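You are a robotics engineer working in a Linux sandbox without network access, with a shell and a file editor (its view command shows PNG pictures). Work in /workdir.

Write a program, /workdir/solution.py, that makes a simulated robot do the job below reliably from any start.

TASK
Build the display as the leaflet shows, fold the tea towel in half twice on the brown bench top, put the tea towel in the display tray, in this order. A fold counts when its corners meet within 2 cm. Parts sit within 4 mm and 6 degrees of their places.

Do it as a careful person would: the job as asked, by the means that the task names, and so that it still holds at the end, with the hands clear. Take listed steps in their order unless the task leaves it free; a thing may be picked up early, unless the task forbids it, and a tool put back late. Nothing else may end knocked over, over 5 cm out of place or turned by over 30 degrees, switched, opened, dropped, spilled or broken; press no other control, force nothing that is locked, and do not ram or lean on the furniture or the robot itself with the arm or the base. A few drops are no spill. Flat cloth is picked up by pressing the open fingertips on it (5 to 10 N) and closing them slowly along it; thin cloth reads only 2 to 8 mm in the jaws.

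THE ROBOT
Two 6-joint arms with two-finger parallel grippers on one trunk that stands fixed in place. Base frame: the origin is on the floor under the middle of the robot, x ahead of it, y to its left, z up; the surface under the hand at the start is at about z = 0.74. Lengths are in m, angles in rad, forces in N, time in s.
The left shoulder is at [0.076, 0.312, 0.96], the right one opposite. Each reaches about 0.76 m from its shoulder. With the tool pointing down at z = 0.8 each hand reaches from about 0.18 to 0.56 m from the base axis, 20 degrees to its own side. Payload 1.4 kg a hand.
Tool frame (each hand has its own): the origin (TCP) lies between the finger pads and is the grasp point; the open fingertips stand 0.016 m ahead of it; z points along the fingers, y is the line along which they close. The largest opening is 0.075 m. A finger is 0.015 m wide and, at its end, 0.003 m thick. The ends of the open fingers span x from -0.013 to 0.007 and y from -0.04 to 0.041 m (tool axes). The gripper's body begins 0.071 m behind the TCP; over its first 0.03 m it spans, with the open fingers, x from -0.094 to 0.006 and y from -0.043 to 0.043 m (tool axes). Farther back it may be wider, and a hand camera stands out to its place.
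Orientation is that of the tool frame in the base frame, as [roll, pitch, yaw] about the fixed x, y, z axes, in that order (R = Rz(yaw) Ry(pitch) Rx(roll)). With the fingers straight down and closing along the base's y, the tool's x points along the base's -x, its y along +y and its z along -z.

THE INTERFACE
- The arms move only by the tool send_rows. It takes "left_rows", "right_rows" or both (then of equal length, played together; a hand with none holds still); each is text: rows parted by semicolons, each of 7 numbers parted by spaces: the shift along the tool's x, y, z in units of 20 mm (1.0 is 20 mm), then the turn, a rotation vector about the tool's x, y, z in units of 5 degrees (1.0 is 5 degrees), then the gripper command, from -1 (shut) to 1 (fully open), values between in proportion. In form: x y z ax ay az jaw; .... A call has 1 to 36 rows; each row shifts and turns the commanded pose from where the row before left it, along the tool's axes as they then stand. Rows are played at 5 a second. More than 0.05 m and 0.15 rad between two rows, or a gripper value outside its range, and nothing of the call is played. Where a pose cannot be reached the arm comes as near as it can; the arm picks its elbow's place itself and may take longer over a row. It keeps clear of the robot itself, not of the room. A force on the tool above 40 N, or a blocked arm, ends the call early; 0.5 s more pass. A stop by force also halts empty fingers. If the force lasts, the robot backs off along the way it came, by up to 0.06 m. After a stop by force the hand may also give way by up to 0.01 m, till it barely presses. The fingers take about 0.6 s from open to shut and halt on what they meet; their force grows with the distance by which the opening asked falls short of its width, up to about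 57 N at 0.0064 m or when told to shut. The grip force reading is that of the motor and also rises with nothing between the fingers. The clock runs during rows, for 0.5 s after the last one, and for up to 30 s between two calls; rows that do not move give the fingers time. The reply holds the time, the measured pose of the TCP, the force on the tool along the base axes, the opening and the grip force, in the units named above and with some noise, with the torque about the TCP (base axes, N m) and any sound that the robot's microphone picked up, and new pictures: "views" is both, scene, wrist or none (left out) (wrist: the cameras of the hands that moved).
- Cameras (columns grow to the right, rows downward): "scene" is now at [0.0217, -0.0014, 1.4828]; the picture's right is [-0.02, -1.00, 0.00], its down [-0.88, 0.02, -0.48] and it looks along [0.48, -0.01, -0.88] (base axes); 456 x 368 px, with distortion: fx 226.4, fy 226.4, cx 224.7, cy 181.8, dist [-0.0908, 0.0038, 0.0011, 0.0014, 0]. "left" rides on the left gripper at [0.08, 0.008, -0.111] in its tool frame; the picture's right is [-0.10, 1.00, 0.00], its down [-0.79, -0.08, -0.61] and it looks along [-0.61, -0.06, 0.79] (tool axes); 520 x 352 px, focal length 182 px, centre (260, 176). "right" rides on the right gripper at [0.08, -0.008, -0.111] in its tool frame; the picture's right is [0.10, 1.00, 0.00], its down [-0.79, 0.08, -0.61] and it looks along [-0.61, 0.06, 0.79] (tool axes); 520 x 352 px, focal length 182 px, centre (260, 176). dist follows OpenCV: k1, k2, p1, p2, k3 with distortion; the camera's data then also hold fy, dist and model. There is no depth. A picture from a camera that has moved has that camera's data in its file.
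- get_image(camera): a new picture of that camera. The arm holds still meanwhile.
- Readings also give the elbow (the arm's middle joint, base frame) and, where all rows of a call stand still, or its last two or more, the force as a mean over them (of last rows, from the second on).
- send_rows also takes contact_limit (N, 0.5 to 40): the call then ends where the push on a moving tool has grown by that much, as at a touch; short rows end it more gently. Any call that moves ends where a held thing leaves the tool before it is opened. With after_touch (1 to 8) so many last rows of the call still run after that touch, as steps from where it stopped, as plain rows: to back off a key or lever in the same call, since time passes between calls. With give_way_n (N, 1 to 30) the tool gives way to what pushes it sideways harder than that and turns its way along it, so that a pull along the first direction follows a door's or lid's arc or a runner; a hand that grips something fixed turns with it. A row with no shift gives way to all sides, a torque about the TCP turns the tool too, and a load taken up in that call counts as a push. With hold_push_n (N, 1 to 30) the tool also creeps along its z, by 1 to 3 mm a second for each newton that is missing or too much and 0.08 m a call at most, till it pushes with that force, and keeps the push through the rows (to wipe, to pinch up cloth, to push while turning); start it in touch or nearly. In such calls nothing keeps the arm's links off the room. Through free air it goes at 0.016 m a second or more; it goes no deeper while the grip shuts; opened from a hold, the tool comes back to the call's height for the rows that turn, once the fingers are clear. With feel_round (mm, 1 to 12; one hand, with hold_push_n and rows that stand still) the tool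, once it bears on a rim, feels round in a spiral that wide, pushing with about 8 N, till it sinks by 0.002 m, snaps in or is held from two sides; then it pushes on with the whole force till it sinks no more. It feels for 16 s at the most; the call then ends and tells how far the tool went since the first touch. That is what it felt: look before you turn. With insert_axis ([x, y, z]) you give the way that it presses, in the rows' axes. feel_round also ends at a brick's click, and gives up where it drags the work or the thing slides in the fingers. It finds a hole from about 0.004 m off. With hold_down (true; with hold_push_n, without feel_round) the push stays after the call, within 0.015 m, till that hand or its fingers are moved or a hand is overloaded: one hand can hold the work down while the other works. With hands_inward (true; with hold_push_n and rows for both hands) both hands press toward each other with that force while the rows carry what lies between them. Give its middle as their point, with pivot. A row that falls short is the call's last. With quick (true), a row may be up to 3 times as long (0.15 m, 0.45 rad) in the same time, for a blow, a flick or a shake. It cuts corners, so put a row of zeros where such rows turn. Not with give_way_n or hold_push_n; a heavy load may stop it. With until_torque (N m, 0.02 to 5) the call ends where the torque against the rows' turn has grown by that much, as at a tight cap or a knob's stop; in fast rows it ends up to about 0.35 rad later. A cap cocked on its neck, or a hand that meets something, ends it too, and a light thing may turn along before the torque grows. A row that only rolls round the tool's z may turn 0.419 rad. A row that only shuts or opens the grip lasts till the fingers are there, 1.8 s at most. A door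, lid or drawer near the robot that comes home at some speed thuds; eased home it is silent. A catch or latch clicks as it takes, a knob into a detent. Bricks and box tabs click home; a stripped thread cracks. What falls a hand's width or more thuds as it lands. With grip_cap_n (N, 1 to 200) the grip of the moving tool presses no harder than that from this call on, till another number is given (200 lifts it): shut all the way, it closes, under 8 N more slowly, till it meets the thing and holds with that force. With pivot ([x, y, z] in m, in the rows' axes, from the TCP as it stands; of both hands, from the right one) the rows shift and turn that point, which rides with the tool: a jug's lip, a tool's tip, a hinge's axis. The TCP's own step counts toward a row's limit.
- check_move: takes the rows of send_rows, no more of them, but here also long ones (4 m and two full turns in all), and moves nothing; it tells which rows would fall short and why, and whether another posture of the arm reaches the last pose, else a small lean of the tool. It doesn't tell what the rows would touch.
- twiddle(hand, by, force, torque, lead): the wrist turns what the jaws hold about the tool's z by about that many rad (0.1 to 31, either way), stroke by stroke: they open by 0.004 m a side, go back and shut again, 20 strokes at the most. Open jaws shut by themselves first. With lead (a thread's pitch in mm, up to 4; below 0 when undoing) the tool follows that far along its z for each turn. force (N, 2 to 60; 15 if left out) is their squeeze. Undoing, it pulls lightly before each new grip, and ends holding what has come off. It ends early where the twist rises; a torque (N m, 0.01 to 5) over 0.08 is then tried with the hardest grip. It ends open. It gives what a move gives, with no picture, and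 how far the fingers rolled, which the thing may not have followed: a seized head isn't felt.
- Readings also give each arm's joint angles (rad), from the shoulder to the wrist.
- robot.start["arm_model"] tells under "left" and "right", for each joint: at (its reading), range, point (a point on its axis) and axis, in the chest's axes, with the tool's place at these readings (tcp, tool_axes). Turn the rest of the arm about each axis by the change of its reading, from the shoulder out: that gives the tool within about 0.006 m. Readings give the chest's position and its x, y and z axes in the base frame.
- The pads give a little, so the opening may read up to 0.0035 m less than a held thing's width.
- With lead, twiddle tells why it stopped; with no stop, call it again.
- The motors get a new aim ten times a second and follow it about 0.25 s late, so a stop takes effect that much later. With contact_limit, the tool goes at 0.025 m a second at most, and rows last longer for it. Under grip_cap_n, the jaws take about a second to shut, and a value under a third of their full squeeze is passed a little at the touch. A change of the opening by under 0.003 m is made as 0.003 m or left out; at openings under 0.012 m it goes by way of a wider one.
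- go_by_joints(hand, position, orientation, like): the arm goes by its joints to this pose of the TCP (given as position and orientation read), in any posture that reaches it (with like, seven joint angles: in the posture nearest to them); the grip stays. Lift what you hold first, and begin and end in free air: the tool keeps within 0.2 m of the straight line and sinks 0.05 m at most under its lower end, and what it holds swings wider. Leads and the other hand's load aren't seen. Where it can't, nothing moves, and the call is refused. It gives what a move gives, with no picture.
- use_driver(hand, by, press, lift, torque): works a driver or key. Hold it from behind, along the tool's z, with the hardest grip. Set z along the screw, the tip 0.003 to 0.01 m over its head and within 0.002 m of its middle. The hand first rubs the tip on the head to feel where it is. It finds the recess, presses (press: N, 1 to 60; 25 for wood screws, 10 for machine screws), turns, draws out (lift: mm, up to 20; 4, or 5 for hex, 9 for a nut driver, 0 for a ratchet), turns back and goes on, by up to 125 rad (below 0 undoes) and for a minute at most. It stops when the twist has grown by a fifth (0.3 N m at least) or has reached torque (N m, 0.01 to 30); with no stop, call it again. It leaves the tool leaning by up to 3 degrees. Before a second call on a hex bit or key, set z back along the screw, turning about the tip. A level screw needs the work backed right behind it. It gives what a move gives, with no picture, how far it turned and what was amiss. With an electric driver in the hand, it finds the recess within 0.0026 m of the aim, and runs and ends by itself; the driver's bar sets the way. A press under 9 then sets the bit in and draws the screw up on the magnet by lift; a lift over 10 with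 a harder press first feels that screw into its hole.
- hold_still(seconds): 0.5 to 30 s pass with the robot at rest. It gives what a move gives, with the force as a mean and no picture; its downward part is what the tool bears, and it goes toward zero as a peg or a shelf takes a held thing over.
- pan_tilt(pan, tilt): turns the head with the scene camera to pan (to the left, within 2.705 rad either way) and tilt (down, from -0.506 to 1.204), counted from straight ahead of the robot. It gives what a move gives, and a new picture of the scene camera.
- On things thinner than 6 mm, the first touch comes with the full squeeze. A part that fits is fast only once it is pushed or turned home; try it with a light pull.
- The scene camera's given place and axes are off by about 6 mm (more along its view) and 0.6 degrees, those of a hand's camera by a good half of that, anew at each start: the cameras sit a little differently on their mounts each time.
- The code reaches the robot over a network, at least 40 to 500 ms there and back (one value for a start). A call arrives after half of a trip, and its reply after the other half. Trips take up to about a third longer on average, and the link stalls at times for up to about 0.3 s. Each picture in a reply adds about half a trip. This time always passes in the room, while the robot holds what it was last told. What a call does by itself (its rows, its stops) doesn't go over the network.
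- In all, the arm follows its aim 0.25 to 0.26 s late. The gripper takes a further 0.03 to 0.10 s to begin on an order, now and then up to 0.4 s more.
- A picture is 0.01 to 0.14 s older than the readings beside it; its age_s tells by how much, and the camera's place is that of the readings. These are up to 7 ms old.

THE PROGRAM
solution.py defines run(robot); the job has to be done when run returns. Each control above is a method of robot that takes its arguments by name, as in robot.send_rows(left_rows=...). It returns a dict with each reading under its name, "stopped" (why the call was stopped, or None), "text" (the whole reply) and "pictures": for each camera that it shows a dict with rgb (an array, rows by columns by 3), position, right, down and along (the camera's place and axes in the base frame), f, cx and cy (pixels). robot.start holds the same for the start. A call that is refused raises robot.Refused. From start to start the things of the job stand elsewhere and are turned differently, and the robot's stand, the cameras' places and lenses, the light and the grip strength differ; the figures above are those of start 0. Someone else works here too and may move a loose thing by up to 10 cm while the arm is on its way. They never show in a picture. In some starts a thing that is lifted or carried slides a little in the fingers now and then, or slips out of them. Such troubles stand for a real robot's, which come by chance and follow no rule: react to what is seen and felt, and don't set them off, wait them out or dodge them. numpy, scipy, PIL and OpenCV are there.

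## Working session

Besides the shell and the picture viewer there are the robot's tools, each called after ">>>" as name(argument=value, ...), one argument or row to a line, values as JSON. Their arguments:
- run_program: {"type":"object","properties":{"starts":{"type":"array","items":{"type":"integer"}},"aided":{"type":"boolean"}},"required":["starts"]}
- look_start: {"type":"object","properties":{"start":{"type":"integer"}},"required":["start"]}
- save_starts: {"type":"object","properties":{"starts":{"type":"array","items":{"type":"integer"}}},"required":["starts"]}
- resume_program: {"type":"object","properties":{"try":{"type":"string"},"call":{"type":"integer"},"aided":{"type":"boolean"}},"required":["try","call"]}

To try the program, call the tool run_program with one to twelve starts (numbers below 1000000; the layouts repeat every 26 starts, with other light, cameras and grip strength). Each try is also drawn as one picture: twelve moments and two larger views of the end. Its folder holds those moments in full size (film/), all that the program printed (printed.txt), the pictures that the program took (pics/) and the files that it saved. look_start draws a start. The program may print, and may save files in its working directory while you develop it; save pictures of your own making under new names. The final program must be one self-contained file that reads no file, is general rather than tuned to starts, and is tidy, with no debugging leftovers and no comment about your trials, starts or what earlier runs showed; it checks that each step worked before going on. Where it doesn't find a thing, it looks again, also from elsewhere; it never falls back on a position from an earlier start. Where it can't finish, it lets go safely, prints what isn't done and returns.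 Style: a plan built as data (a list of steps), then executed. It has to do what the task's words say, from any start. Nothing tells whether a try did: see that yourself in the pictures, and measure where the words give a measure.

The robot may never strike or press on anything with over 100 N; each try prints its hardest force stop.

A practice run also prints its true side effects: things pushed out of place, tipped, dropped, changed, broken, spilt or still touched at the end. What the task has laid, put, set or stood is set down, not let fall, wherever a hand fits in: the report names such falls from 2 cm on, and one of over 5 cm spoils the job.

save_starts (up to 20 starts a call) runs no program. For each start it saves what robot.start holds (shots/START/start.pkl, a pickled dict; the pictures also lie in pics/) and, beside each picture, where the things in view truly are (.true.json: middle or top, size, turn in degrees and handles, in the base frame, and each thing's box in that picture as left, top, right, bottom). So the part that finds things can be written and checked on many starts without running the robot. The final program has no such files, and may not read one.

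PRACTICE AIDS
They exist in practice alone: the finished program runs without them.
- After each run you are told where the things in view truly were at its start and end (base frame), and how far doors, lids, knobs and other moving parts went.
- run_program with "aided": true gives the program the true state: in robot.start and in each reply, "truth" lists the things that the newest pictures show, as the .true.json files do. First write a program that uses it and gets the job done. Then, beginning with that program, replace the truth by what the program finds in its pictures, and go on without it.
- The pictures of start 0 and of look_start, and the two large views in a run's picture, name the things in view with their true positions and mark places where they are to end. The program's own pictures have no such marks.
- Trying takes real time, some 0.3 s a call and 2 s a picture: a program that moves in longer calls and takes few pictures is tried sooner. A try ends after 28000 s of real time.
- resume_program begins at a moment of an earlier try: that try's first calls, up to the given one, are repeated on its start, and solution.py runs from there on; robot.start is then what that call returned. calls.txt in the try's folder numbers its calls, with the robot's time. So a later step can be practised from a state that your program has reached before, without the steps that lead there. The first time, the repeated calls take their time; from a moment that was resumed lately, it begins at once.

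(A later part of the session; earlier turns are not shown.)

```bash
cd /workdir; cat src/h_rig.py src/j_moves.py
```

```text
OPENING = 0.075
DEAD_BAND = np.radians([[-0.53, -1.45, -0.9, -0.9, -0.7, -0.7], [0.5, 1.2, 0.6, 0.7, 0.6, 0.65]])
BACKLASH = np.radians([0.16, 0, 0, 0, 0, 0])
STIFFNESS = np.array([80.0, 80, 80, 15, 10, 10])
SLACK = spread(1.5, 0.35)


class Trouble(Exception):
    """A step did not work out."""


def jaw_for(width):
    return float(np.clip(2 * width / OPENING - 1, -1, 1))


def motor_pose(reply, side):
    return pose(reply[side + "_position"], Rotation.from_euler("xyz", reply[side + "_orientation"]).as_matrix())


def joint_readings(reply, side):
    """The six joint angles, taken from the tool's pose where that gives them more finely."""
    q = np.delete(np.array(reply[side + "_joint angles"], float), 2)
    finer = ik(side, motor_pose(reply, side))
    return finer if finer is not None and np.abs(finer - q).max() < 0.004 else q


class Arm:
    """One arm: what its motors report, the aim that it was last given, and its calibrated frames."""

    def __init__(self, side, belief, start):
        self.side, self.belief = side, belief
        self.joints = Joints(belief, side, joint_readings(start, side))
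        self.hand = Frame(belief, self.joints, pose(), SLACK)
        mount = inv(motor_pose(start, side)) @ stated_pose(start["pictures"][side])
        self.camera = Frame(belief, self.hand, mount, spread(3.0, 0.4))
        self.aim, self.aim_known, self.jaw, self.holding = self.q, True, 1.0, 0.0
        self.band, self.way, self.turned = DEAD_BAND.copy(), np.zeros(6), self.q
        self.read(start)

    @property
    def q(self):
        return self.joints.q

    @property
    def tool(self):
        return self.hand.T

    def read(self, reply):
        """Takes new readings; the farther the arm has gone, the less is known of its slack."""
        motors = joint_readings(reply, self.side)
        q = self.turned = np.clip(self.turned, motors - BACKLASH, motors + BACKLASH)
        gone = np.linalg.norm(q - self.q)
        if gone > 0.003:
            keep = np.exp(-gone / 0.7)
            self.hand.local = blend(pose(), self.hand.local, keep)
            self.belief.forget(self.hand, SLACK * (1.02 - keep ** 2), keep)
        self.joints.q = q
        self.width = reply[self.side + "_gripper_width"]
        self.force = np.array(reply[self.side + "_contact_force"])

    def solve(self, T):
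        """The motor readings at which the tool truly stands at T, or None."""
        q = ik(self.side, inv(self.joints.parent.T) @ T @ inv(self.hand.local))
        return None if q is None else q - self.joints.local

    def need(self, T):
        """The motor readings for a pose, or for one a little nearer where the arm is too short."""
        for nearer in np.arange(0, 0.025, 0.002):
            q = self.solve(shifted(T, unit(arm_base(self.side) - T[:3, 3]) * nearer))
            if q is not None:
                return q
        raise Trouble(f"the {self.side} arm cannot reach {T[:3, 3].round(3)}")

    def pressing(self, T, point, force):
        """The joint angles to aim at, so that the tool, held up at T by a touch at a point, presses with this force."""
        q, local = self.need(T), apply(inv(T), point)
        levers = np.array([apply(self.tool_at(q + turn), local) - apply(self.tool_at(q), local) for turn in np.eye(6) * 1e-5])
        return q + levers @ force / 1e-5 / STIFFNESS

    def ease(self, T):
        """How far (rad) the arm stays from its limits and from full stretch with the tool at T."""
        q = self.solve(T)
        if q is None:
            return -1.0
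        return min((q - Q_LOW).min(), (Q_HIGH - q).min(), 0.5 * (q[2] - FORE_BEND - 0.15))

    def comfort(self, T):
        """Rates a pose: higher away from the limits and with a straighter wrist."""
        ease = self.ease(T)
        return ease if ease < 0 else min(ease, 0.35) - 0.05 * np.abs(self.solve(T)[4:] - (np.pi / 2, 0)).sum()

    def tool_at(self, q):
        return self.joints.parent.T @ fk(self.side, q + self.joints.local) @ self.hand.local

    def solids(self, q, width):
        """The hand's and the links' solids at these joint angles; the upper arm comes last."""
        base = self.joints.parent.T
        return (hand_solids(self.side, self.tool_at(q), width)
                + [(s, base @ T) for s, T in link_solids(self.side, q + self.joints.local)])

    def aims_for(self, qs):
        """Aims that lead each joint by its friction band, so that the arm itself follows qs."""
        aims, here, self.way = [], self.q, np.zeros(6)
        idle = np.radians(0.12)
        lead = np.clip(self.aim - self.q, self.band[0] + idle, self.band[1] - idle)
        for q in qs:
            going = np.abs(q - here) > np.radians(0.07)
            way = np.where(going, np.sign(q - here), self.way)
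            self.way, self.turned = way, np.where(way != self.way, here, self.turned)
            here = np.where(going, q, here)
            aim = here + np.where(self.way == 0, lead, np.where(self.way > 0, self.band[1], self.band[0]))
            aims.append(np.clip(aim, Q_LOW + 0.005, Q_HIGH - 0.005))
        return aims

    def learn(self):
        """After a move through free air, the lead of each joint that was to move shows its band's edge."""
        self.aim_known &= np.abs(self.aim - self.q).max() < np.radians(3.5)
        for edge, way in enumerate((-1, 1)):
            change = np.where(self.way == way, self.aim - self.q - self.band[edge], 0)
            self.band[edge] += change
            self.band[1 - edge] += 0.4 * change
        self.band = np.clip(self.band, DEAD_BAND - np.radians(0.9), DEAD_BAND + np.radians(0.9))


class Rig:
    """Both arms and the calls that move them."""

    def __init__(self, robot, belief):
        self.robot = robot
        self.arm = {side: Arm(side, belief, robot.start) for side in SIDE}
        self.stopped, self.slipped = None, False

    def take(self, reply):
        for arm in self.arm.values():
            arm.read(reply)
        self.stopped, self.slipped = reply["stopped"], "held thing left" in str(reply["stopped"])
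        return reply

    def rows_for(self, aims, jaws):
        """Joint aims and jaw commands, cut into steps that the robot accepts."""
        count = max(len(a) for a in aims.values())
        tracks, rows = {}, {side: [] for side in aims}
        for side, a in aims.items():
            arm = self.arm[side]
            j = list(jaws.get(side, [arm.jaw]))
            tracks[side] = [np.r_[arm.aim, arm.jaw]] + [np.r_[a[min(k, len(a) - 1)], j[min(k, len(j) - 1)]]
                                                        for k in range(count)]
        for k in range(count):
            gaps = [gap(fk(side, t[k]), fk(side, t[k + 1])) for side, t in tracks.items()]
            parts = 1 + int(max(max(d / 0.042, a / 0.13) for d, a in gaps))
            for side, t in tracks.items():
                rows[side] += list(np.linspace(t[k], t[k + 1], parts + 1)[1:])
        return rows

    def play(self, aims, jaws=None):
        """Sends joint aims, one list per arm. Returns whether all of them were played."""
        rows = self.rows_for(aims, jaws or {})
        for first in range(0, len(rows[next(iter(rows))]), 36):
            text = {}
            for side in rows:
                poses = [fk(side, self.arm[side].aim)] + [fk(side, row) for row in rows[side][first:first + 36]]
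                lines = []
                for A, B, row in zip(poses, poses[1:], rows[side][first:]):
                    D = inv(A) @ B
                    numbers = [*(D[:3, 3] / 0.02), *(rotvec(D[:3, :3]) / np.radians(5)), np.clip(row[6], -1, 1)]
                    lines.append(" ".join(f"{v:.5f}" for v in numbers))
                text[side + "_rows"] = "; ".join(lines)
            reply = self.take(self.robot.send_rows(**text))
            for side in rows:
                arm, last = self.arm[side], rows[side][first:first + 36][-1]
                arm.aim, arm.jaw = last[:6], last[6]
                if self.stopped or f"{side} hand out of reach" in reply["text"]:
                    arm.aim, arm.aim_known = arm.q, arm.aim_known and self.slipped
            if self.stopped:
                return False
        return True

    def resync(self, side):
        """Gives the arm its own place as its aim, after a call that left the aim unknown."""
        arm = self.arm[side]
        q, M = arm.q, fk(side, arm.q)
        angles = Rotation.from_matrix(M[:3, :3]).as_euler("xyz")
        self.take(self.robot.go_by_joints(hand=side, position=M[:3, 3].tolist(), orientation=angles.tolist(),
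                                          like=np.insert(q, 2, 0.0).tolist()))
        arm.aim, arm.aim_known, arm.band = q, True, DEAD_BAND.copy()

    def track(self, paths, jaws=None, free=True):
        """Moves the arms through lists of joint angles; `free` says that they touch nothing."""
        aims = {side: self.arm[side].aims_for(qs) for side, qs in paths.items()}
        done = self.play({side: a + a[-1:] for side, a in aims.items()}, jaws)
        if done and free:
            for side in paths:
                self.arm[side].learn()
        return done

    def follow(self, paths, **options):
        """Moves the tools through lists of poses."""
        return self.track({side: [self.arm[side].need(T) for T in poses] for side, poses in paths.items()}, **options)

    def move(self, side, T, stride=0.02, turn=0.1, **options):
        return self.follow({side: line(self.arm[side].tool, T, stride, turn)}, **options)

    def settle(self, goals, within=0.001, tries=4):
        """Corrects small misses of the tools in free air."""
        for _ in range(tries):
            off = {side: [T] for side, T in goals.items() if np.dot(gap(self.arm[side].tool, T), (1, 0.06)) > within}
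            if not off:
                return
            self.follow(off)

    def work_jaws(self, widths, rest=3):
        """Takes the jaws through lists of widths while the arms hold still."""
        return self.play({side: [self.arm[side].aim] * (len(steps) + rest) for side, steps in widths.items()},
                         {side: [jaw_for(width) for width in steps] for side, steps in widths.items()})

    def set_jaws(self, widths, rows=1, rest=3):
        return self.work_jaws({side: np.linspace((self.arm[side].jaw + 1) * OPENING / 2, width, rows + 1)[1:]
                               for side, width in widths.items()}, rest)


OTHER = {"left": "right", "right": "left"}
SIGHT = np.array([-np.sin(0.26), 0, np.cos(0.26)])
EYE = np.array([0.08, 0, -0.111])


def viewpoint(target, distance, heading, tilt, aside=0.0):
    """The tool pose at which the hand's camera sees a target just past the fingers, or to one side of them."""
    R = tool_axes(heading, tilt)
    return pose(target - R @ SIGHT * distance, rz(aside) @ R) @ pose(-EYE)


def drawn_back(T, distance):
    return T @ pose([0, 0, -distance])


def grow_trees(start, goal, passable):
    """Joint angles that lead from start to goal, found by growing a tree from each end; or None."""
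    rng, trees = np.random.default_rng(0), [[[start]], [[goal]]]
    low = np.maximum(np.minimum(start, goal) - 0.8, Q_LOW + (0.05, 0.05, 0.45, 0.05, 0.05, 0.05))
    high = np.minimum(np.maximum(start, goal) + 0.8, Q_HIGH - 0.05)

    def nearest(tree, q):
        return min(tree, key=lambda branch: np.linalg.norm((branch[-1] - q) * (3, 3, 2, 1, 1, 0.7)))

    for k in range(500):
        aim = rng.uniform(low, high)
        branch = nearest(trees[k % 2], aim)
        q = branch[-1] + (aim - branch[-1]) * rng.uniform(0.05, 0.5)
        if passable(branch[-1], q):
            trees[k % 2].append(branch + [q])
            other = nearest(trees[1 - k % 2], q)
            if passable(q, other[-1]):
                way, stops = (branch + [q] + other[::-1])[::1 - 2 * (k % 2)], [start]
                while len(way) > 1:
                    way = way[next((j for j in range(len(way) - 1, 1, -1) if passable(way[0], way[j])), 1):]
                    stops.append(way[0])
                return stops
    return None


class Mover:
    """Moves the arms through the room without touching what is known to be there."""

    def __init__(self, world):
        self.world, self.rig, self.arm = world, world.rig, world.arm
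        self.care = 1.0

    def held(self, side):
        return [thing for thing in self.world.things if thing.parent is self.arm[side].hand]

    def obstacles(self, side, ignore=(), other_arm=True):
        other, held = self.arm[OTHER[side]], self.held(side)
        things = [s for thing in self.world.things if thing not in ignore and thing not in held for s in thing.solids]
        return things + BENCH + BEAM + (other.solids(other.q, other.width) if other_arm else [])

    def room(self, side, q, obstacles, width=None, enough=0.03, load=True):
        """The least distance of the arm, and what it holds, from the obstacles at these joint angles."""
        arm = self.arm[side]
        solids = arm.solids(q, arm.width if width is None else width)
        held = [s for thing in self.held(side) if load for s in placed(thing.shape.solids, arm.tool_at(q) @ thing.local)]
        return min(clearance(solids[:-1] + held, obstacles, enough), clearance(solids[:-3] + held, solids[-1:], enough))

    def fits(self, side, T, obstacles, margin, ease=0.1, **options):
        """Whether a pose keeps its margins to obstacles and limits; both shrink with `care` when a plan is hard to find."""
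        arm, margin = self.arm[side], max(margin * self.care, 0.0005)
        return arm.ease(T) > ease * self.care and self.room(side, arm.solve(T), obstacles, enough=margin, **options) >= margin

    def within_reach(self, side, T):
        """The pose, drawn in toward the shoulder as far as needed."""
        inward = unit((arm_base(side) - T[:3, 3]) * (1, 1, 0))
        for _ in range(20):
            if self.arm[side].ease(T) > 0.1:
                break
            T = shifted(T, inward * 0.015)
        return T

    def route(self, side, T):
        """A clear way to a pose, as joint angles, or None."""
        arm, obstacles = self.arm[side], self.obstacles(side)
        ends, poses = [arm.q, arm.need(T)], [arm.tool, T]
        rooms = [self.room(side, q, obstacles) for q in ends]

        def steps(a, b):
            count = 1 + int(max(gap(arm.tool_at(a), arm.tool_at(b))[0] / 0.025, np.abs(b - a).max() / 0.1))
            return list(np.linspace(a, b, count + 1)[1:])

        def clear(q):
            away = [np.dot(gap(arm.tool_at(q), P), (1, 0.05)) for P in poses]
            need = min(margin, *(room - 0.003 + 12 * margin * d for room, d in zip(rooms, away)))
            return self.room(side, q, obstacles, enough=max(need, 0.001)) >= need

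        def passable(a, b):
            path = steps(a, b)
            return all(clear(q) for q in path[3::4] + path[1::4] + path[::2])

        for margin in (0.025, 0.012):
            stops = None
            for lifts in ((), (0.04, 0.04), (0.1, 0.03), (0.03, 0.1), (0.1, 0.1), (0.17, 0.17)):
                detour = [self.within_reach(side, shifted(P, UP * lift)) for P, lift in zip(poses, lifts)]
                if all(arm.ease(P) > 0.02 for P in detour):
                    way = [ends[0], *map(arm.solve, detour), ends[1]]
                    if all(map(passable, way, way[1:])):
                        stops = way
                        break
            stops = stops or grow_trees(*ends, passable)
            if stops:
                return [q for a, b in zip(stops, stops[1:]) for q in steps(a, b)]
        return None

    def go(self, side, T):
        """Goes to a pose through free air."""
        arm = self.arm[side]
        for _ in range(2):
            if not arm.aim_known:
                self.rig.resync(side)
            path = self.route(side, T)
            if path is None:
                raise Trouble(f"no clear way for the {side} arm")
            before = path[-2] if len(path) > 1 else arm.q
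            path[-1:] = [before + (path[-1] - before) * share for share in (0.6, 0.9, 1.0)]
            if not self.rig.track({side: path}):
                raise Trouble(f"the {side} arm was stopped: {self.rig.stopped}")
            if arm.aim_known:
                return
        raise Trouble(f"the {side} arm does not follow its aim")

    def park(self, side):
        """Takes a hand out to its own side, clear of the head's view."""
        self.go(side, pose([0.36, -0.56 * SIDE[side], 1.1], tool_axes(-0.35 * SIDE[side], 1.3)))

    def make_way(self, side, place):
        """Parks a hand that is near a place where the other one is to work."""
        if np.linalg.norm((self.arm[side].tool[:3, 3] - place)[:2]) < 0.35:
            self.park(side)

    def viewpoints(self, side, target, wishes, more_obstacles=()):
        """Clear poses near the wished (distance, heading from the shoulder's, tilt) that look at a target."""
        outward, obstacles = heading_of(target - arm_base(side)), self.obstacles(side) + list(more_obstacles)
        for distance, heading, tilt in wishes:
            for more in (0, 0.04, 0.08, 0.14):
                T = self.within_reach(side, viewpoint(target, distance + more, outward + heading, tilt + more))
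                if self.fits(side, T, obstacles, 0.03):
                    yield T
                    break
```

```bash
cd /workdir; cat src/i_world.py
```

```text
STANDING = spread(np.array([12, 12, 0.3]), np.array([0.05, 0.05, 6]))
UNEVEN = spread(np.array([2, 2, 2]), np.array([1.5, 1.5, 3]))
SEATED = spread(np.array([0.5, 0.4, 0.4]), np.array([1.2, 1.2, 1.2]))
JAW_SHADE = slabs((-0.06, 0.005, -0.02, 0.02, -0.06), (-0.06, 0.005, -0.02, 0.02, 0.016))
FINGERTIP = np.array([0.0047, 0.002, 0.0164])
CHECK, STRIPE = 0.046, 0.015
FACING = np.array([[1.0, 0, 0], [0, 1, 0], [-1, 0, 0], [0, -1, 0]])


class Thing(Frame):
    """A rigid thing in the room."""

    def __init__(self, belief, name, shape):
        super().__init__(belief, None, pose(), STANDING)
        self.name, self.shape, self.known, self.play = name, shape, False, STANDING

    def put(self, parent, T, doubt, play):
        """Believes the thing to be at T, fixed to a parent; `play` is how far it may come to shift there."""
        self.reset(parent, T, doubt)
        self.known, self.play = True, play

    def lose(self):
        self.put(None, self.T, STANDING, STANDING)
        self.known = False

    @property
    def solids(self):
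        return placed(self.shape.solids, self.T) if self.known else []

    @property
    def middle(self):
        return apply(self.T, self.shape.middle)

    @property
    def corners(self):
        return apply(self.T, self.shape.corners)


def doubt_about(point, R, doubt, T):
    """A doubt given about a point along the axes R, in the axes of a thing at T."""
    A = np.linalg.solve(twist_map(T), twist_map(pose(point, R)))
    return A @ doubt @ A.T


def on_bench(T, rest=pose()):
    """The pose near T at which a thing lies flat on the bench, in one of its ways to rest."""
    flat = pose(UP * BENCH_Z, rz(heading_of(T[:3, :3] @ rest[0, :3]))) @ rest
    return shifted(flat, (T - flat)[:3, 3] * (1, 1, 0))


class Sighting:
    """Points of a frame and the pixels at which they were seen."""

    def __init__(self, points, uv):
        self.points, self.uv = np.repeat(points, 2, 0), np.repeat(uv, 2, 0)
        self.normals, self.weights = np.tile(np.eye(2), (len(uv), 1)), np.full(2 * len(uv), 1 / 0.4 ** 2)


class Outline:
    """The towel as it lies: a rectangle on the bench, and the points at which its sides were last seen."""

    def __init__(self, T, size):
        self.T, self.size, self.seen = T, np.array(size, float), [np.zeros((0, 3))] * 4

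    @property
    def middle(self):
        return self.T[:3, 3]

    @property
    def corners(self):
        return apply(self.T, lattice((-0.5, 0.5), (-0.5, 0.5), (0, 0), (2, 2, 1)) * np.r_[self.size, 0])

    def complete(self, size, front):
        """Places a side that is hidden or hangs over the bench's edge by the opposite side and the towel's known size."""
        for k, out in enumerate(FACING):
            hanging = apply(self.T, out * size[k % 2] / 2)[0] < front + 0.02
            if (hanging or len(self.seen[k]) < 0.6 * len(self.seen[k - 2])) and self.T[0, :3] @ out < -0.7:
                self.T = self.T @ pose(out * (size - self.size)[k % 2] / 2)
                self.size[k % 2] = size[k % 2]

    def fit(self, seen):
        """Moves the sides onto points that were seen on them; a side without any follows the opposite one."""
        side = np.concatenate([np.full(len(points), k) for k, points in enumerate(seen)])
        P, n = apply(inv(self.T), np.vstack(seen)), FACING[side]
        A, b = np.c_[np.eye(4)[side], np.cross(P, n)[:, 2]], (P * n).sum(1) - np.tile(self.size / 2, 2)[side]
        habit = np.array([[1, 0, 1, 0, 0], [0, 1, 0, 1, 0]])
        prior, weights = habit.T @ habit * 0.3 + np.eye(5) * 1e-4, np.ones(len(b))
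        for width in (0.01, 0.005, 0.003, 0.003):
            d = np.linalg.solve(A.T @ (A * weights[:, None]) + prior, A.T @ (b * weights))
            weights = 1 / (1 + ((A @ d - b) / width) ** 2)
        self.T = self.T @ pose(R=rz(-d[4])) @ pose([*(d[:2] - d[2:4]) / 2, 0])
        self.size, self.seen = self.size + d[:2] + d[2:4], seen


class World:
    """What is known of the robot and the things around it, and how pictures add to that."""

    def __init__(self, robot):
        self.belief = Belief()
        self.rig = Rig(robot, self.belief)
        self.arm = self.rig.arm
        self.neck = Frame(self.belief, None, stated_pose(robot.start["pictures"]["scene"]), spread(0.5, 0.05))
        self.head = Frame(self.belief, self.neck, pose(), spread(np.array([6, 6, 10]), 0.6))
        self.things = [Thing(self.belief, name, shape) for name, shape in (
            ("leaflet", LEAFLET), ("tray", TRAY), ("post block", BLOCK), ("sign", SIGN), ("label", LABEL),
            ("hoop", HOOP), ("first post", POST), ("second post", POST))]
        self.leaflet, self.tray, self.block, self.sign, self.label, self.hoop, *self.posts = self.things
        self.towel, self.front, self.stripes, self.rail_votes = None, None, np.ones(2), 0.0

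    def picture(self, camera):
        picture = self.rig.robot.get_image(camera=camera)["pictures"][camera]
        return View(picture, self.head if camera == "scene" else self.arm[camera].camera)

    def turn_head(self, pan, tilt):
        picture = self.rig.take(self.rig.robot.pan_tilt(pan=pan, tilt=tilt))["pictures"]["scene"]
        self.neck.local = stated_pose(picture)
        return View(picture, self.head)

    def screens(self, view, thing=None):
        """Everything that can hide a thing in this view."""
        out = [(s, T, 0.001) for other in self.things if other is not thing for s, T in other.solids]
        out += [(s, T, 0.004) for s, T in BEAM[:1]]
        for arm in self.arm.values():
            if view.camera is arm.camera:
                out += [(s, T, 0.002) for s, T in fingers(arm.tool, arm.width) + placed(PALM, arm.tool)]
                if thing and thing.shape is POST and thing.parent is arm.hand:
                    out.append((JAW_SHADE, arm.tool, 0.0))
            else:
                out += [(s, T, 0.004) for s, T in arm.solids(arm.q, arm.width)]
        return out

    def sight_fingertips(self, side):
        """Calibrates where the hand's camera sits from its open fingertips before a light wall."""
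        arm, view = self.arm[side], self.picture(side)
        tips = np.array([FINGERTIP * (1, s, 1) + (0, s * arm.width / 2, 0) for s in (-1, 1)])
        grey, found = view.rgb.mean(2), []
        offsets = np.stack(np.meshgrid(*[np.arange(-14, 14, 0.25)] * 2), -1)
        for tip in tips:
            guess, back = view.project(apply(arm.tool, [tip, tip - (0.01, 0, 0.02)]))
            patch = sample(grey, guess + offsets)
            labels, _ = ndimage.label(patch < (np.percentile(patch, 3) + np.percentile(patch, 70)) / 2)
            finger = offsets[labels == 1 + np.bincount(labels.ravel(), minlength=2)[1:].argmax()]
            if not len(finger):
                return False
            reach = finger @ unit(guess - back)
            found.append(guess + finger[reach > reach.max() - 0.6].mean(0))
        return self.belief.fuse(view, arm.hand, Sighting(tips, np.array(found)), 20)

    def see(self, view, thing):
        """Refines the pose of a thing near where it is believed. Returns whether it was recognised, None if hidden."""
        shape, screens = thing.shape, self.screens(view, thing)
        shown, whole = (len(in_sight(view, shape, thing.T, some)[0]) for some in (screens, []))
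        if not thing.known or shown < max(15, 0.3 * whole):
            return None
        if shape is HOOP and abs(unit(thing.middle - view.T[:3, 3]) @ thing.T[:3, 1]) < 0.3:
            return None
        doubt = self.belief.between(thing, view.camera) + spread(0.7, 0.4)
        match = max((Match(view, shape, anneal(view, shape, thing.T, 2 * doubt, screens, stages), doubt, screens)
                     for stages in (FINE, COARSE)), key=lambda match: match.merit)
        if match.quality < 0.75:
            wide = doubt + thing.play
            moved = Match(view, shape, anneal(view, shape, thing.T, wide, screens), wide, screens)
            if moved.good and moved.merit > match.merit + 0.18:
                self.belief.forget(thing, thing.play, 1.0)
                match = moved
        if match.good and not self.belief.fuse(view, thing, match, 35):
            self.belief.forget(thing, thing.play, 1.0)
            return self.belief.fuse(view, thing, match, 70)
        return match.good if match.count >= 15 else None

    def orient_tray(self, view):
        """Counts what a picture tells about which end of the tray has the rail, and turns the belief if need be."""
        tray, screens = self.tray, self.screens(view, self.tray)
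        doubt = self.belief.between(tray, view.camera) + spread(np.array([3, 10, 0.5]), np.array([0.2, 0.2, 1]))
        kept, turned = (Match(view, TRAY, anneal(view, TRAY, T, doubt, screens), doubt, screens)
                        for T in (tray.T, tray.T @ pose([0, -0.012, 0], rz(np.pi))))
        self.rail_votes += kept.merit - turned.merit
        if self.rail_votes < 0:
            tray.put(None, on_bench(turned.T), STANDING, STANDING)
            self.rail_votes *= -1
            self.see(view, tray)

    def seeds(self, view, thing, rest, near, radius):
        """Spots on the bench where the picture has the colour of a thing that rests this way."""
        shape, cell = thing.shape, 0.005
        z = BENCH_Z + apply(rest, shape.middle)[2]
        xs, ys = np.arange(0.12, 0.95, cell), np.arange(-0.85, 0.85, cell)
        P = np.stack(np.meshgrid(xs, ys, [z], indexing="ij"), -1).reshape(-1, 3)
        uv = view.project(P)
        tint, blue = (sample(view.tint(colour), uv) * view.shows(uv) for colour in (shape.colour, "blue"))
        size = 0.15 * np.ptp(shape.corners, axis=0).max() / cell
        blobs = (ndimage.gaussian_filter((tint - blue).reshape(len(xs), -1), size)
                 - 1.8 * ndimage.gaussian_filter(tint.reshape(len(xs), -1), 4 * size))
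        peaks = ((blobs == ndimage.maximum_filter(blobs, 7)) & (blobs > 0.02)).ravel()
        peaks &= (np.abs(P[:, 0] - self.front - BENCH_DEPTH / 2) < BENCH_DEPTH / 2 - 0.01)
        peaks = np.nonzero(peaks & (np.linalg.norm(P[:, :2] - near[:2], axis=1) < radius))[0]
        peaks = peaks[~hidden(view.T[:3, 3], P[peaks], self.screens(view, thing))]
        return P[peaks[np.argsort(-blobs.ravel()[peaks])[:10]]]

    def find(self, view, thing, near, radius, any_way=False, seeds=None):
        """Searches a part of the bench for a thing. Returns whether it was found."""
        shape, screens, guesses = thing.shape, self.screens(view, thing), []
        size = np.ptp(shape.corners, axis=0).max()
        shifts = lattice((-0.12 * size, 0.12 * size), (-0.12 * size, 0.12 * size), (0, 0), (7, 7, 1))
        for rest in shape.rests if any_way else shape.rests[:1]:
            for seed in self.seeds(view, thing, rest, near, radius) if seeds is None else seeds:
                tries = []
                for yaw in np.radians(np.arange(0, 360, 12)):
                    T = pose(R=rz(yaw)) @ rest
                    T = shifted(T, seed - apply(T, shape.middle))
                    scores = rate(view, shape, T, np.c_[shifts @ T[:3, :3], 0 * shifts], screens, 2.0)
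                    tries.append((scores.max(), shifted(T, shifts[scores.argmax()]), rest))
                guesses += sorted(tries, key=lambda guess: -guess[0])[:3]
        best, others = None, [s for other in self.things if other is not thing and not other.parent for s in other.solids]
        for _, T, rest in sorted(guesses, key=lambda guess: -guess[0])[:6]:
            play = doubt_about(apply(T, shape.middle), np.eye(3), STANDING + any_way * UNEVEN, T)
            doubt = play + doubt_about(apply(T, shape.middle), np.eye(3), spread(np.array([30 * size] * 2 + [2]), 0.6), T)
            T = anneal(view, shape, T, doubt, screens)
            for start in [T] + [T @ pose([0, y, 0], rz(np.pi)) for y in (0, -0.024) if shape is TRAY]:
                match = Match(view, shape, start, doubt, screens)
                if match.good and match.score > 0.8 and (best is None or match.score > best[0].score) and (
                        any_way or clearance(placed(shape.solids, match.T), others) > -0.004):
                    best = match, on_bench(match.T, rest), play
        if best is None:
            return False
        thing.put(None, best[1], best[2], best[2])
        self.belief.fuse(view, thing, best[0])
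        return True

    def cloth_map(self, view, cell):
        """The bench from above: places, how blue each one is, and whether the picture shows it."""
        xs, ys = np.arange(0.1, 0.9, cell), np.arange(-0.8, 0.7, cell)
        P = np.stack(np.meshgrid(xs, ys, [BENCH_Z + 0.002], indexing="ij"), -1)[:, :, 0]
        uv = view.project(P)
        shown = view.shows(uv)
        shown[shown] = ~hidden(view.T[:3, 3], P[shown], self.screens(view))
        return P, uv, shown

    def find_towel(self, view):
        """Finds the towel's rough outline as the largest patch with its blue in it, near where it is expected."""
        P, uv, shown = self.cloth_map(view, 0.004)
        blue = (sample(view.tint("blue"), uv) > 0.6) & shown
        pale = ndimage.binary_opening((sample(view.tones(), uv)[..., 0] > 0.33) & shown)
        labels, count = ndimage.label(pale & ndimage.binary_dilation(blue, iterations=4))
        away = np.linalg.norm(P[blue] - (self.towel.middle if self.towel else (0.42, 0, BENCH_Z)), axis=1)
        votes = np.bincount(labels[blue], np.exp(-(away / 0.35) ** 2), count + 2)[1:]
        if votes.max() < 200:
            return False
        middle, size, turn = cv2.minAreaRect(P[labels == 1 + votes.argmax()][:, :2].astype(np.float32))
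        quarters = round((turn - (np.degrees(heading_of(self.towel.T[:3, 0])) if self.towel else 90)) / 90)
        before = self.towel
        self.towel = Outline(pose([*middle, BENCH_Z], rz(np.radians(turn - 90 * quarters))), size[::1 - 2 * (quarters % 2)])
        self.trace_towel(view)
        self.front = self.bench_front(view) or self.front or self.towel.corners[:, 0].min() - 0.025
        if before:
            self.towel.complete(before.size, self.front)
        return True

    def towel_moved(self, view):
        """Whether the picture shows bare bench where the towel is believed to be."""
        local = lattice((-0.5, 0.5), (-0.5, 0.5), (0, 0), (50, 50, 1)) * np.r_[self.towel.size, 0]
        inside, P = (self.towel.size / 2 - np.abs(local[:, :2])).min(1), apply(self.towel.T, local)
        uv = view.project(P)
        shown = view.shows(uv) & ~hidden(view.T[:3, 3], P, self.screens(view)) & (P[:, 0] > self.front + 0.01)
        cloth = sample(view.tones(), uv)[..., 0] > 0.3
        return bool(((inside > 0.015) & ~cloth & shown).sum() > 0.04 * shown.sum())

    def bench_front(self, view):
        """Where the bench begins, judged by its far edge before the pale wall; None if that is unseen."""
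        P = lattice((0.7, 1.3), (-0.45, 0.45), (BENCH_Z, BENCH_Z), (200, 31, 1)).reshape(31, -1, 3)
        uv = view.project(P)
        shown = view.shows(uv)
        shown[shown] = ~hidden(view.T[:3, 3], P[shown], self.screens(view))
        wood = np.clip((0.22 - sample(view.tones(), uv)[..., 0]) / 0.15, -1, 1) * shown
        ends = [row[k, 0] for row, tone, k in zip(P, wood, np.cumsum(wood, 1).argmax(1))
                if 20 < k < 180 and tone[k - 20:k].mean() > 0.6 and tone[k:k + 20].mean() < -0.5]
        return np.percentile(ends, 65) - BENCH_DEPTH if len(ends) > 4 else None

    def read_stripes(self, view):
        """Notes to which side of the flat towel's middle the stripe lies, along the axis that runs across the picture."""
        axis = np.abs(self.towel.T[1, :2]).argmax()
        self.stripes[axis] = np.sign(self.stripe(view, self.towel.T @ pose(R=rz(axis * np.pi / 2)), 0.12, 0.1) or 1)

    def stripe(self, view, T, length=CHECK, width=0.02):
        """How far along x the towel's nearest light stripe lies from the origin of a frame on it; None if unseen."""
        local = lattice((-length, length), (-width, width), (0.004, 0.004), (90, 15, 1))
        P = apply(T, local)
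        uv = view.project(P)
        shown = view.shows(uv) & ~hidden(view.T[:3, 3], P, self.screens(view))
        angles = local[shown, :1] * 2 * np.pi / CHECK * (1, 2, 3)
        terms = np.c_[np.cos(angles), np.sin(angles), np.ones(len(angles))]
        fit = np.linalg.lstsq(terms, -sample(view.tones(), uv)[shown, 0], rcond=None)[0]
        if shown.mean() < 0.3 or np.hypot(fit[0], fit[3]) < 0.06:
            return None
        return np.arctan2(fit[3], fit[0]) * CHECK / (2 * np.pi)

    def cloth_strip(self, view, T):
        """The cloth's tones along a frame's x axis, every half millimetre; NaN where they are hidden."""
        P = apply(T, lattice((-0.1, 0.1), (-0.008, 0.016), (0, 0), (401, 9, 1))).reshape(9, -1, 3)
        uv = view.project(P)
        shown = view.shows(uv)
        shown[shown] = ~hidden(view.T[:3, 3], P[shown], self.screens(view))
        return np.where(shown, sample(view.tones(), uv)[..., 0], np.nan)

    def cloth_edge(self, view, T, half, out, reach=0.03):
        """Points at which the cloth ends, sought across a line that runs to either side of a frame's y axis."""
        count = int(half / 0.0025)
        P = apply(T, lattice((-half, half), (out - reach, out + reach), (0, 0), (count, int(reach / 0.0005), 1)))
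        P = P.reshape(-1, count, 3).swapaxes(0, 1)
        uv = view.project(P)
        shown = view.shows(uv)
        shown[shown] = ~hidden(view.T[:3, 3], P[shown], self.screens(view))
        cloth = np.clip((sample(view.tones(), uv)[..., 0] - 0.3) / 0.15, -1, 1) * shown
        ends = np.clip(np.cumsum(cloth, 1).argmax(1), 8, P.shape[1] - 10)
        return np.array([(row[k] + row[k + 1]) / 2 for row, tone, k in zip(P, cloth, ends)
                         if tone[k - 8:k].mean() > 0.6 and tone[k + 2:k + 9].mean() < -0.6]).reshape(-1, 3)

    def trace_towel(self, view):
        """Refines the towel's outline from its edges in a picture."""
        towel = self.towel
        seen = [self.cloth_edge(view, towel.T @ pose(UP * 0.002, rz((k - 1) * np.pi / 2)), towel.size[1 - k % 2] / 2 - 0.008,
                                towel.size[k % 2] / 2) for k in range(4)]
        if sum(map(len, seen)) > 10:
            towel.fit(seen)
```

```bash
cd /workdir; cat src/n_display.py
```

```text
LABEL_DEPTH, POST_DEPTH, SIGN_DEPTH, HOOP_DEPTH = 0.014, 0.022, 0.02, 0.018
SIGN_SEAT = np.array([0, RAIL_Y, RAIL_Z - POST_DEPTH + 0.11 - SIGN_DEPTH])
HOOP_SEAT = SIGN_SEAT + UP * (0.05 - HOOP_DEPTH)
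# How a part can shift in its socket. The posts rock in their holes, and with them the sign.
ROCKING = spread(0, np.array([2.5, 1, 0]))
PLAY = {LABEL: SEATED, POST: SEATED + spread(0, np.array([1.5, 1.5, 0])), HOOP: SEATED + spread(0, np.array([0, 0, 2.5])),
        SIGN: SEATED / 3 + doubt_about(UP * (SIGN_DEPTH - 0.11), np.eye(3), ROCKING, pose())}
WATCH_VIEWS = [(heading, tilt, aside) for heading in (-0.9, -0.6, -0.3, 0, 0.3, 0.6) for tilt in (1.1, 0.9, 0.7)
               for aside in (-0.5, 0, 0.5)]


# Ways into a tight socket. A part leans so that one corner dips in, slides to the socket's wall and is stood up
# against that. Each way gives that corner and where it first touches (mm along and across), then its stages: the
# lean along and across and the twist (degrees), and the force along, across and up (N).
PEG_WAY = ((0, 6), (0, -4), [(0, 20, 0, 0, 3, -2), (0, 20, 0, 0, 2, -3), (0, 0, 0, 0, 1.2, -3.5)])
WAYS = {
    POST: PEG_WAY,
    HOOP: PEG_WAY,
    SIGN: ((0, 6), (0, 4), [(0, 20, 0, 0, -2.5, -2), (0, 20, 0, 1.5, -1.2, -2), (0, 20, 0, -1.5, -1.2, -2),
                            (0, 0, 0, 0, -1, -4)]),
    LABEL: ((35, 6), (-4, -4), [(7, 20, 3, 3, 2.5, -2), (7, 20, 3, 3, 0.6, -2), (0, 20, 3, 1.5, 0.3, -2.5),
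                                (0, 20, 0, 0, 2, -2), (0, 0, 0, 0, 1.2, -4)]),
}


class Socket:
    """The place of a part: its pose on the thing that takes it, and how deep it goes in there."""

    def __init__(self, host, point, depth):
        self.host, self.local, self.depth = host, pose(np.array(point) - UP * depth), depth
        self.misses = 0

    @property
    def T(self):
        return self.host.T @ self.local


class Entry:
    """One way of a part into its socket: its turn there, and the directions along and across."""

    def __init__(self, socket, shape, turn, along, across):
        self.socket, self.turn, self.axes = socket, pose(R=rz(turn)), np.array([along, across, UP])
        corner, start, stages = WAYS[shape]
        self.corner, self.start = np.array(corner) @ self.axes[:2] / 1000, np.array([*start, 0.0])
        self.leans, self.forces = np.hsplit(np.array(stages, float), 2)

    @property
    def seat(self):
        return self.socket.T @ self.turn

    def pose(self, lean, at):
        """The part's pose at this lean, with its corner so many mm from the socket's mouth."""
        place = self.corner + UP * self.socket.depth + at @ self.axes / 1000
        R = rot(np.cross(*self.axes[:2]) * np.radians(lean[2])) @ rot(np.cross(UP, np.radians(lean) @ self.axes))
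        return self.socket.T @ pose(place, R) @ pose(-self.corner) @ self.turn

    def over(self, height):
        return self.pose(self.leans[0], self.start + UP * height)

    def holds(self, T):
        """Whether a part at T sits in the socket."""
        off = inv(self.seat) @ T
        return np.hypot(*off[:2, 3]) < 0.009 and off[2, 3] < 0.004 and off[2, 2] > np.cos(0.14)

    def reached(self, T):
        """Where the corner is, with the part at T."""
        place = apply(inv(self.socket.T) @ T @ inv(self.turn), self.corner)
        return self.axes @ (place - self.corner - UP * self.socket.depth) * 1000


class Builder(Handler):
    """Moves the tray and fits the parts of the display."""

    def tray_path(self, goal):
        """Poses that slide the tray toward a goal, swerving round the towel and the leaflet."""
        world = self.world
        outlines = [world.towel.corners] + [world.leaflet.corners] * world.leaflet.known
        return slide_path(on_bench(world.tray.T), goal, TRAY.corners, outlines, 0.02)

    def move_tray(self, goal):
        tray, arm = self.world.tray, self.arm["right"]
        for attempt in range(5):
            self.locate(tray)
            path = self.tray_path(goal)
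            distance, angle = gap(tray.T, path[-1])
            if distance + 0.2 * angle < 0.02 + 0.008 * attempt:
                return
            for count in (len(path), len(path) * 2 // 3, len(path) // 3):
                poses = [tray.T] + path[:count][::-3]
                rated = [(min(min(arm.ease(T @ g.T) for T in poses), 0.3) - 0.3 * g.cost, g) for g in TRAY_GRASPS]
                grasp = next((g for ease, g in sorted(rated, key=lambda entry: -entry[0])
                              if ease > 0.03 and self.can_hold("right", tray, g, tray.T, 0.008)), None)
                if grasp:
                    self.drag_tray(grasp, goal, count / len(path))
                    break
        raise Trouble("the tray does not get to its place")

    def drag_tray(self, grasp, goal, share):
        tray, arm = self.world.tray, self.arm["right"]
        self.come_to("right", tray, grasp)
        self.rig.set_jaws({"right": 0.0}, rows=5)
        path, G = self.tray_path(goal), inv(on_bench(tray.T)) @ arm.tool
        if arm.width > 0.002:
            path = path[:round(len(path) * share)]
            aims = [T @ G for T in path]
            for _ in range(2):
                self.rig.follow({"right": aims}, free=False)
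                tray.put(None, on_bench(arm.tool @ inv(G)), STANDING, STANDING)
                if not self.look("right", [tray]) or gap(tray.T, path[-1])[0] > 0.04 or self.rig.stopped:
                    break
                aims, G = line(aims[-1], path[-1] @ inv(on_bench(tray.T)) @ aims[-1], 0.008, 0.03), inv(on_bench(tray.T)) @ arm.tool
            self.rig.move("right", arm.tool, free=False)
        self.let_go("right", grasp.opening, 0.07)
        self.look("right", [tray])

    def building_place(self):
        towel = self.world.towel.corners
        return pose([max(0.36, towel[:, 0].min() + 0.09), towel[:, 1].min() - 0.06 - RAIL_Y, BENCH_Z])

    def entries(self, part, grasp, socket):
        """The entries by which the right hand can bring a part into its socket with this grasp, the best first."""
        arm, count = self.arm["right"], 24 if part.shape is POST else 2
        obstacles = self.obstacles("right", [part], other_arm=False)

        def awkward(turn):
            T = socket.T @ pose(R=rz(turn)) @ grasp.T
            return -arm.comfort(T) - 0.25 * T[1, 2]

        for turn in sorted(np.arange(count) * 2 * np.pi / count, key=awkward)[:8]:
            if not self.can_hold("right", part, grasp, socket.T @ pose(R=rz(turn)), 0.003, True):
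                continue
            if part.shape in (POST, HOOP):
                closing = unit(rz(turn) @ grasp.T[:3, 1] * (1, 1, 0))
                ways = [(np.cross(closing, UP), s * closing) for s in (1, -1)]
            else:
                ways = [(a * X_AXIS, b * Y_AXIS) for a in (1, -1) for b in (1, -1)]
            entries = [Entry(socket, part.shape, turn, *axes) for axes in ways]
            for entry in sorted(entries, key=lambda e: (e.over(0) @ grasp.T)[2, 2] - arm.comfort(e.over(0) @ grasp.T)):
                tools = [entry.pose(lean, -UP * 5) @ grasp.T for lean in np.unique(entry.leans, axis=0)]
                if self.can_lift("right", entry.over(0) @ grasp.T, 0.025) and all(
                        self.fits("right", T, obstacles, 0.004, width=grasp.width, load=False) for T in tools):
                    yield entry

    def holds(self, part, T):
        """The ways in which a part can be picked up from T."""
        sides = [side for side, s in SIDE.items() if s * T[1, 3] < 0.16 or self.care < 0.3]
        holds = [(side, g) for side in sides for g in GRASPS[part.shape]
                 if self.can_lift(side, T @ g.aim, 0.035) and self.can_hold(side, part, g, T)]
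        return sorted(holds, key=lambda hold: hold[1].cost - 2 * min(0.25, self.arm[hold[0]].ease(T @ hold[1].aim)))

    def relay_places(self, part, rest):
        """Free poses between the arms at which a part can be set down and taken up again."""
        near = self.world.towel.corners[:, 0].min() + 0.02 + 0.3 * np.ptp(part.shape.corners, axis=0).max()
        others = [s for thing in self.world.things if thing is not part for s in thing.solids]
        for yaw in np.radians([0, 180, 25, -25, 155, 205, 55, -55, 125, 235, 90, 270]):
            for dx, y in ((0, 0), (0, 0.07), (0, -0.07), (0.06, 0)):
                T = pose([max(0.33, near) + dx, y, BENCH_Z + 0.001], rz(yaw)) @ rest
                if clearance(placed(part.shape.solids, T), others) >= 0.03:
                    yield T

    def put_down(self, side, part):
        """Sets a part down between the arms in any way that the hand can, the steadiest first."""
        grasp, shape = Grasp(inv(part.local), self.arm[side].width), part.shape
        rests = [FLAT[0] @ rz(k * np.pi / 6) for k in range(12)] if shape is POST else [np.eye(3)] * (shape is not HOOP) + [*FLAT]
        for self.care, tilt in product((1.0, 0.3), (0, 0.12, -0.12, 0.25, -0.25, 0.6, -0.6, 1.0, -1.0)):
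            for R in [R @ rot(axis * tilt) for R in rests for axis in (grasp.T[:3, 1], grasp.T[:3, 0])]:
                for T in self.relay_places(part, pose(-UP * (shape.corners @ R[2]).min(), R)):
                    if self.can_hold(side, part, grasp, T, leaving=True) and self.can_lift(side, T @ grasp.T, 0.04):
                        self.set_down(side, part, T)
                        return part.lose()

    def way_on(self, part, holds, socket):
        """The best of these holds for getting a part to its socket, and the move that follows it; or None."""
        fitting = cache(lambda grasp: any(self.entries(part, grasp, socket)))
        for side, grasp in holds:
            if side == "right" and (grasp.cost < 0.3 or part.shape in (POST, HOOP)) and fitting(grasp):
                return side, grasp, (self.insert, part, socket)
        if part.shape in (LABEL, SIGN):
            finals = [g for g in GRASPS[part.shape] if g.cost < 0.3 and fitting(g)]
            places = [T for T in self.relay_places(part, pose()) if any(self.can_hold("right", part, g, T) for g in finals)]
            for side, grasp in holds:
                for T in places:
                    if self.can_hold(side, part, grasp, T, leaving=True) and self.can_lift(side, T @ grasp.T, 0.04):
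                        return side, grasp, (self.set_down, side, part, T)
        pairs = [(grasp, final) for side, grasp in holds if side == "left" for final in GRASPS[part.shape]
                 if final.cost < 1.3 and np.linalg.norm((grasp.T - final.T) @ (0, 0, PAD, 1)) > 0.012]
        for margin in (0.015, 0.007):
            for grasp, final in sorted(pairs, key=lambda pair: pair[0].cost + pair[1].cost):
                if fitting(final) and self.hands_clear(grasp, final, margin * max(self.care, 0.4)):
                    T = self.meeting(part, grasp, final)
                    if T is not None:
                        return "left", grasp, (self.hand_over, part, final, T)
        return None

    def fit(self, part, socket):
        """Brings a part from wherever it is into its socket."""
        for _ in range(14):
            side = self.holder(part)
            if not side:
                self.locate(part)
                if part.parent is socket.host:
                    return
            for self.care in (1.0, 0.5, 0.15):
                holds = [(side, Grasp(inv(part.local), self.arm[side].width))] if side else self.holds(part, part.T)
                way = self.way_on(part, holds, socket)
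                if way:
                    break
            else:
                if side:
                    self.put_down(side, part)
                raise Trouble(f"no way to get the {part.name} to its place")
            if side:
                way[2][0](*way[2][1:])
            else:
                self.pick(way[0], part, way[1])
        raise Trouble(f"the {part.name} does not get to its place")

    def watch_poses(self, part, entry):
        """Two poses from which the left camera sees a part over its socket from different sides, the better one last."""
        left, right = self.arm["left"], self.arm["right"]
        tool, mouth = entry.seat @ inv(part.local), entry.seat[:3, 3] + UP * entry.socket.depth
        busy = [s for P in (shifted(tool, UP * 0.03), tool, drawn_back(tool, 0.04))
                for s in right.solids(right.need(P), right.width + LOOSE)]
        fixed = right.solids(right.q, right.width) + [s for thing in self.world.things if thing is not part for s in thing.solids]
        edges = apply(part.T, part.shape.edges[:, :3])
        marks, rated = edges[edges[:, 2] < part.middle[2]], []
        obstacles, outward = self.obstacles("left") + busy, heading_of(mouth - arm_base("left"))
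        for heading, tilt, aside in WATCH_VIEWS:
            poses = (viewpoint(mouth, distance, outward + heading, tilt, aside) for distance in np.arange(0.19, 0.44, 0.04))
            P = next((P for P in poses if self.fits("left", P, obstacles, 0.03)), None)
            if P is None:
                continue
            eye = (P @ left.camera.local)[:3, 3]
            screens = [(s, Q, 0.002) for s, Q in fixed + fingers(P, OPENING)]
            sight = unit(mouth - eye)
            rated.append((0.3 * abs(sight @ right.tool[:3, 1]) + 0.8 * min(-sight[2], 0.45) - 0.1 * abs(aside)
                          - hidden(eye, marks, screens).mean() - 2 * np.linalg.norm(eye - mouth), sight, P))
        if not rated:
            raise Trouble(f"the left camera gets no view of the {part.name}'s place")
        best = max(rated, key=lambda view: view[0])
        other = max(rated, key=lambda view: view[0] + np.linalg.norm(np.cross(view[1], best[1])))
        return [other[2], best[2]][other is best:]

    def insert(self, part, socket):
        arm, world = self.arm["right"], self.world
        entries = list(islice(self.entries(part, Grasp(inv(part.local), arm.width), socket), 1 + socket.misses % 4))
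        entry = entries[socket.misses % 4 % len(entries)]
        display = [thing for thing in world.things if world.tray in (thing, thing.parent)]
        self.confirm("scene", world.tray)
        self.make_way("left", socket.T[:3, 3])
        self.open_hand("left")
        self.carry_to("right", part, entry.over(15))
        seen = self.look("right", display)
        for P in self.watch_poses(part, entry):
            self.go("left", P)
            seen += self.look("left", display + [part])
        seen += self.look("right", display + [part])
        self.check_width("right", part)
        if socket.host not in seen:
            raise Trouble(f"the {socket.host.name} is not where it was")
        home = self.slide_in(part, entry)
        if home and part.shape in (SIGN, HOOP):
            self.rig.move("right", shifted(entry.seat, (part.T - entry.seat)[:3, 3] * UP) @ inv(part.local), 0.003, 0.02, free=False)
            world.belief.forget(world.sign, PLAY[SIGN], 1.0)
        elif home:
            world.tray.local = shifted(world.tray.T, (part.T - entry.seat)[:3, 3] * (0.7, 0.7, 0))
            self.rig.move("right", arm.tool, free=False)
        world.belief.forget(world.tray, STANDING / 3, 1.0)
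        world.belief.forget(part, part.play / 3, 1.0)
        if not (home and part in self.look_twice(display + [part]) and entry.holds(part.T)):
            socket.misses += 1
            self.rig.move("right", shifted(arm.tool, UP * (0.015 - entry.reached(part.T)[2] / 1000)), 0.003, free=False)
            return
        part.put(socket.host, entry.seat, PLAY[part.shape], PLAY[part.shape])
        self.let_go("right", arm.width + LOOSE)
        if part not in self.look_twice(display + [part]):
            raise Trouble(f"the {part.name} has not stayed in its place")

    def display_true(self):
        """Whether a close look from two sides shows the sign upright, and the hoop on it and in line with it."""
        world, seen = self.world, []
        self.locate(world.tray)
        for part in (world.sign, world.hoop):
            world.belief.forget(part, part.play, 1.0)
        for heading in (0.7, -0.7):
            side = self.look_closely(world.sign.middle, [(0.26, heading * share, 0.55) for share in (1, 0.5, 0)])
            seen += self.look(side, [world.tray, world.sign, world.hoop])
        if world.sign not in seen:
            raise Trouble("the sign is not to be seen on its posts")
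        off = inv(world.tray.T @ pose(HOOP_SEAT)) @ world.hoop.T
        self.note("%d,%d,%d" % (*apply(off, HOOP.middle)[:2] * 1000, np.degrees(off[1, 0])))
        return np.hypot(*apply(off, HOOP.middle)[:2]) < 0.0045 and abs(off[1, 0]) < 0.09

    def true_up(self, anyway=False):
        """Stands the sign upright and turns the hoop into line, by gripping the hoop just where it belongs."""
        world = self.world
        for attempt in range(3):
            if (attempt or not anyway) and self.display_true():
                return
            seat, self.care = world.tray.T @ pose(HOOP_SEAT), 1.0
            holds = [(side, g) for side, g in self.holds(world.hoop, seat) if g.cost < 0.3 and g.width < 0.01]
            if not holds:
                raise Trouble("the hoop is out of reach")
            side, grasp = holds[0]
            self.make_way(OTHER[side], seat[:3, 3])
            self.open_hand(side, 0.045)
            self.go(side, self.stand_off(side, seat @ grasp.T, 0.07))
            self.confirm(side, world.tray)
            seat = world.tray.T @ pose(HOOP_SEAT)
            self.rig.move(side, seat @ grasp.T, 0.008)
            self.rig.settle({side: seat @ grasp.T}, 0.001, 3)
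            self.rig.set_jaws({side: 0.0}, rows=10)
            self.let_go(side, 0.03)
            for part, place in ((world.sign, SIGN_SEAT), (world.hoop, HOOP_SEAT)):
                part.put(part.parent, world.tray.T @ pose(place), part.play / 4, part.play)
        raise Trouble("the display does not stand true")

    def look_twice(self, things):
        return self.look("right", things) + self.look("left", things)

    def press(self, part, entry, stops):
        """Moves the part through leans, places of its corner and forces there. Returns where the corner gets to."""
        arm, path = self.arm["right"], []
        for lean, at, force in stops:
            T = entry.pose(lean, at)
            corner = apply(T @ inv(entry.turn), entry.corner)
            path.append(arm.pressing(T @ inv(part.local), corner, entry.socket.T[:3, :3] @ (force @ entry.axes)))
        self.rig.track({"right": path}, free=False)
        return entry.reached(part.T)

    def slide_in(self, part, entry):
        """Feels a part into its socket. Returns whether the hand has gone all the way."""
        lean, force, depth = entry.leans[0], -1.5 * UP, entry.socket.depth * 1000
        kept = np.array([part.shape is LABEL, 1, 1])
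        self.rig.move("right", entry.over(6) @ inv(part.local), 0.005)
        self.rig.settle({"right": entry.over(6) @ inv(part.local)}, 0.0015, 2)
        at = self.press(part, entry, [(lean, entry.start + UP * z, force * (z < 0)) for z in (3, 0, -1)])
        for next_lean, next_force in zip(entry.leans, entry.forces):
            count = 3 + int(np.abs(next_lean - lean).max() / 2.5)
            at = self.press(part, entry, [(lean + (next_lean - lean) * k / count, at * kept,
                                           force + (next_force - force) * min(1, k / 3)) for k in range(1, count + 1)])
            lean, force = next_lean, next_force
        for _ in range(4):
            if at[2] < 1 - depth or np.hypot(*at[:2]) > 12:
                break
            before, at = at, self.press(part, entry, [(lean, at * kept - UP * z, -4 * UP) for z in (1, 2, 3)])
            if at[2] > before[2] - 1.5:
                break
        return at[2] < 4 - depth
```

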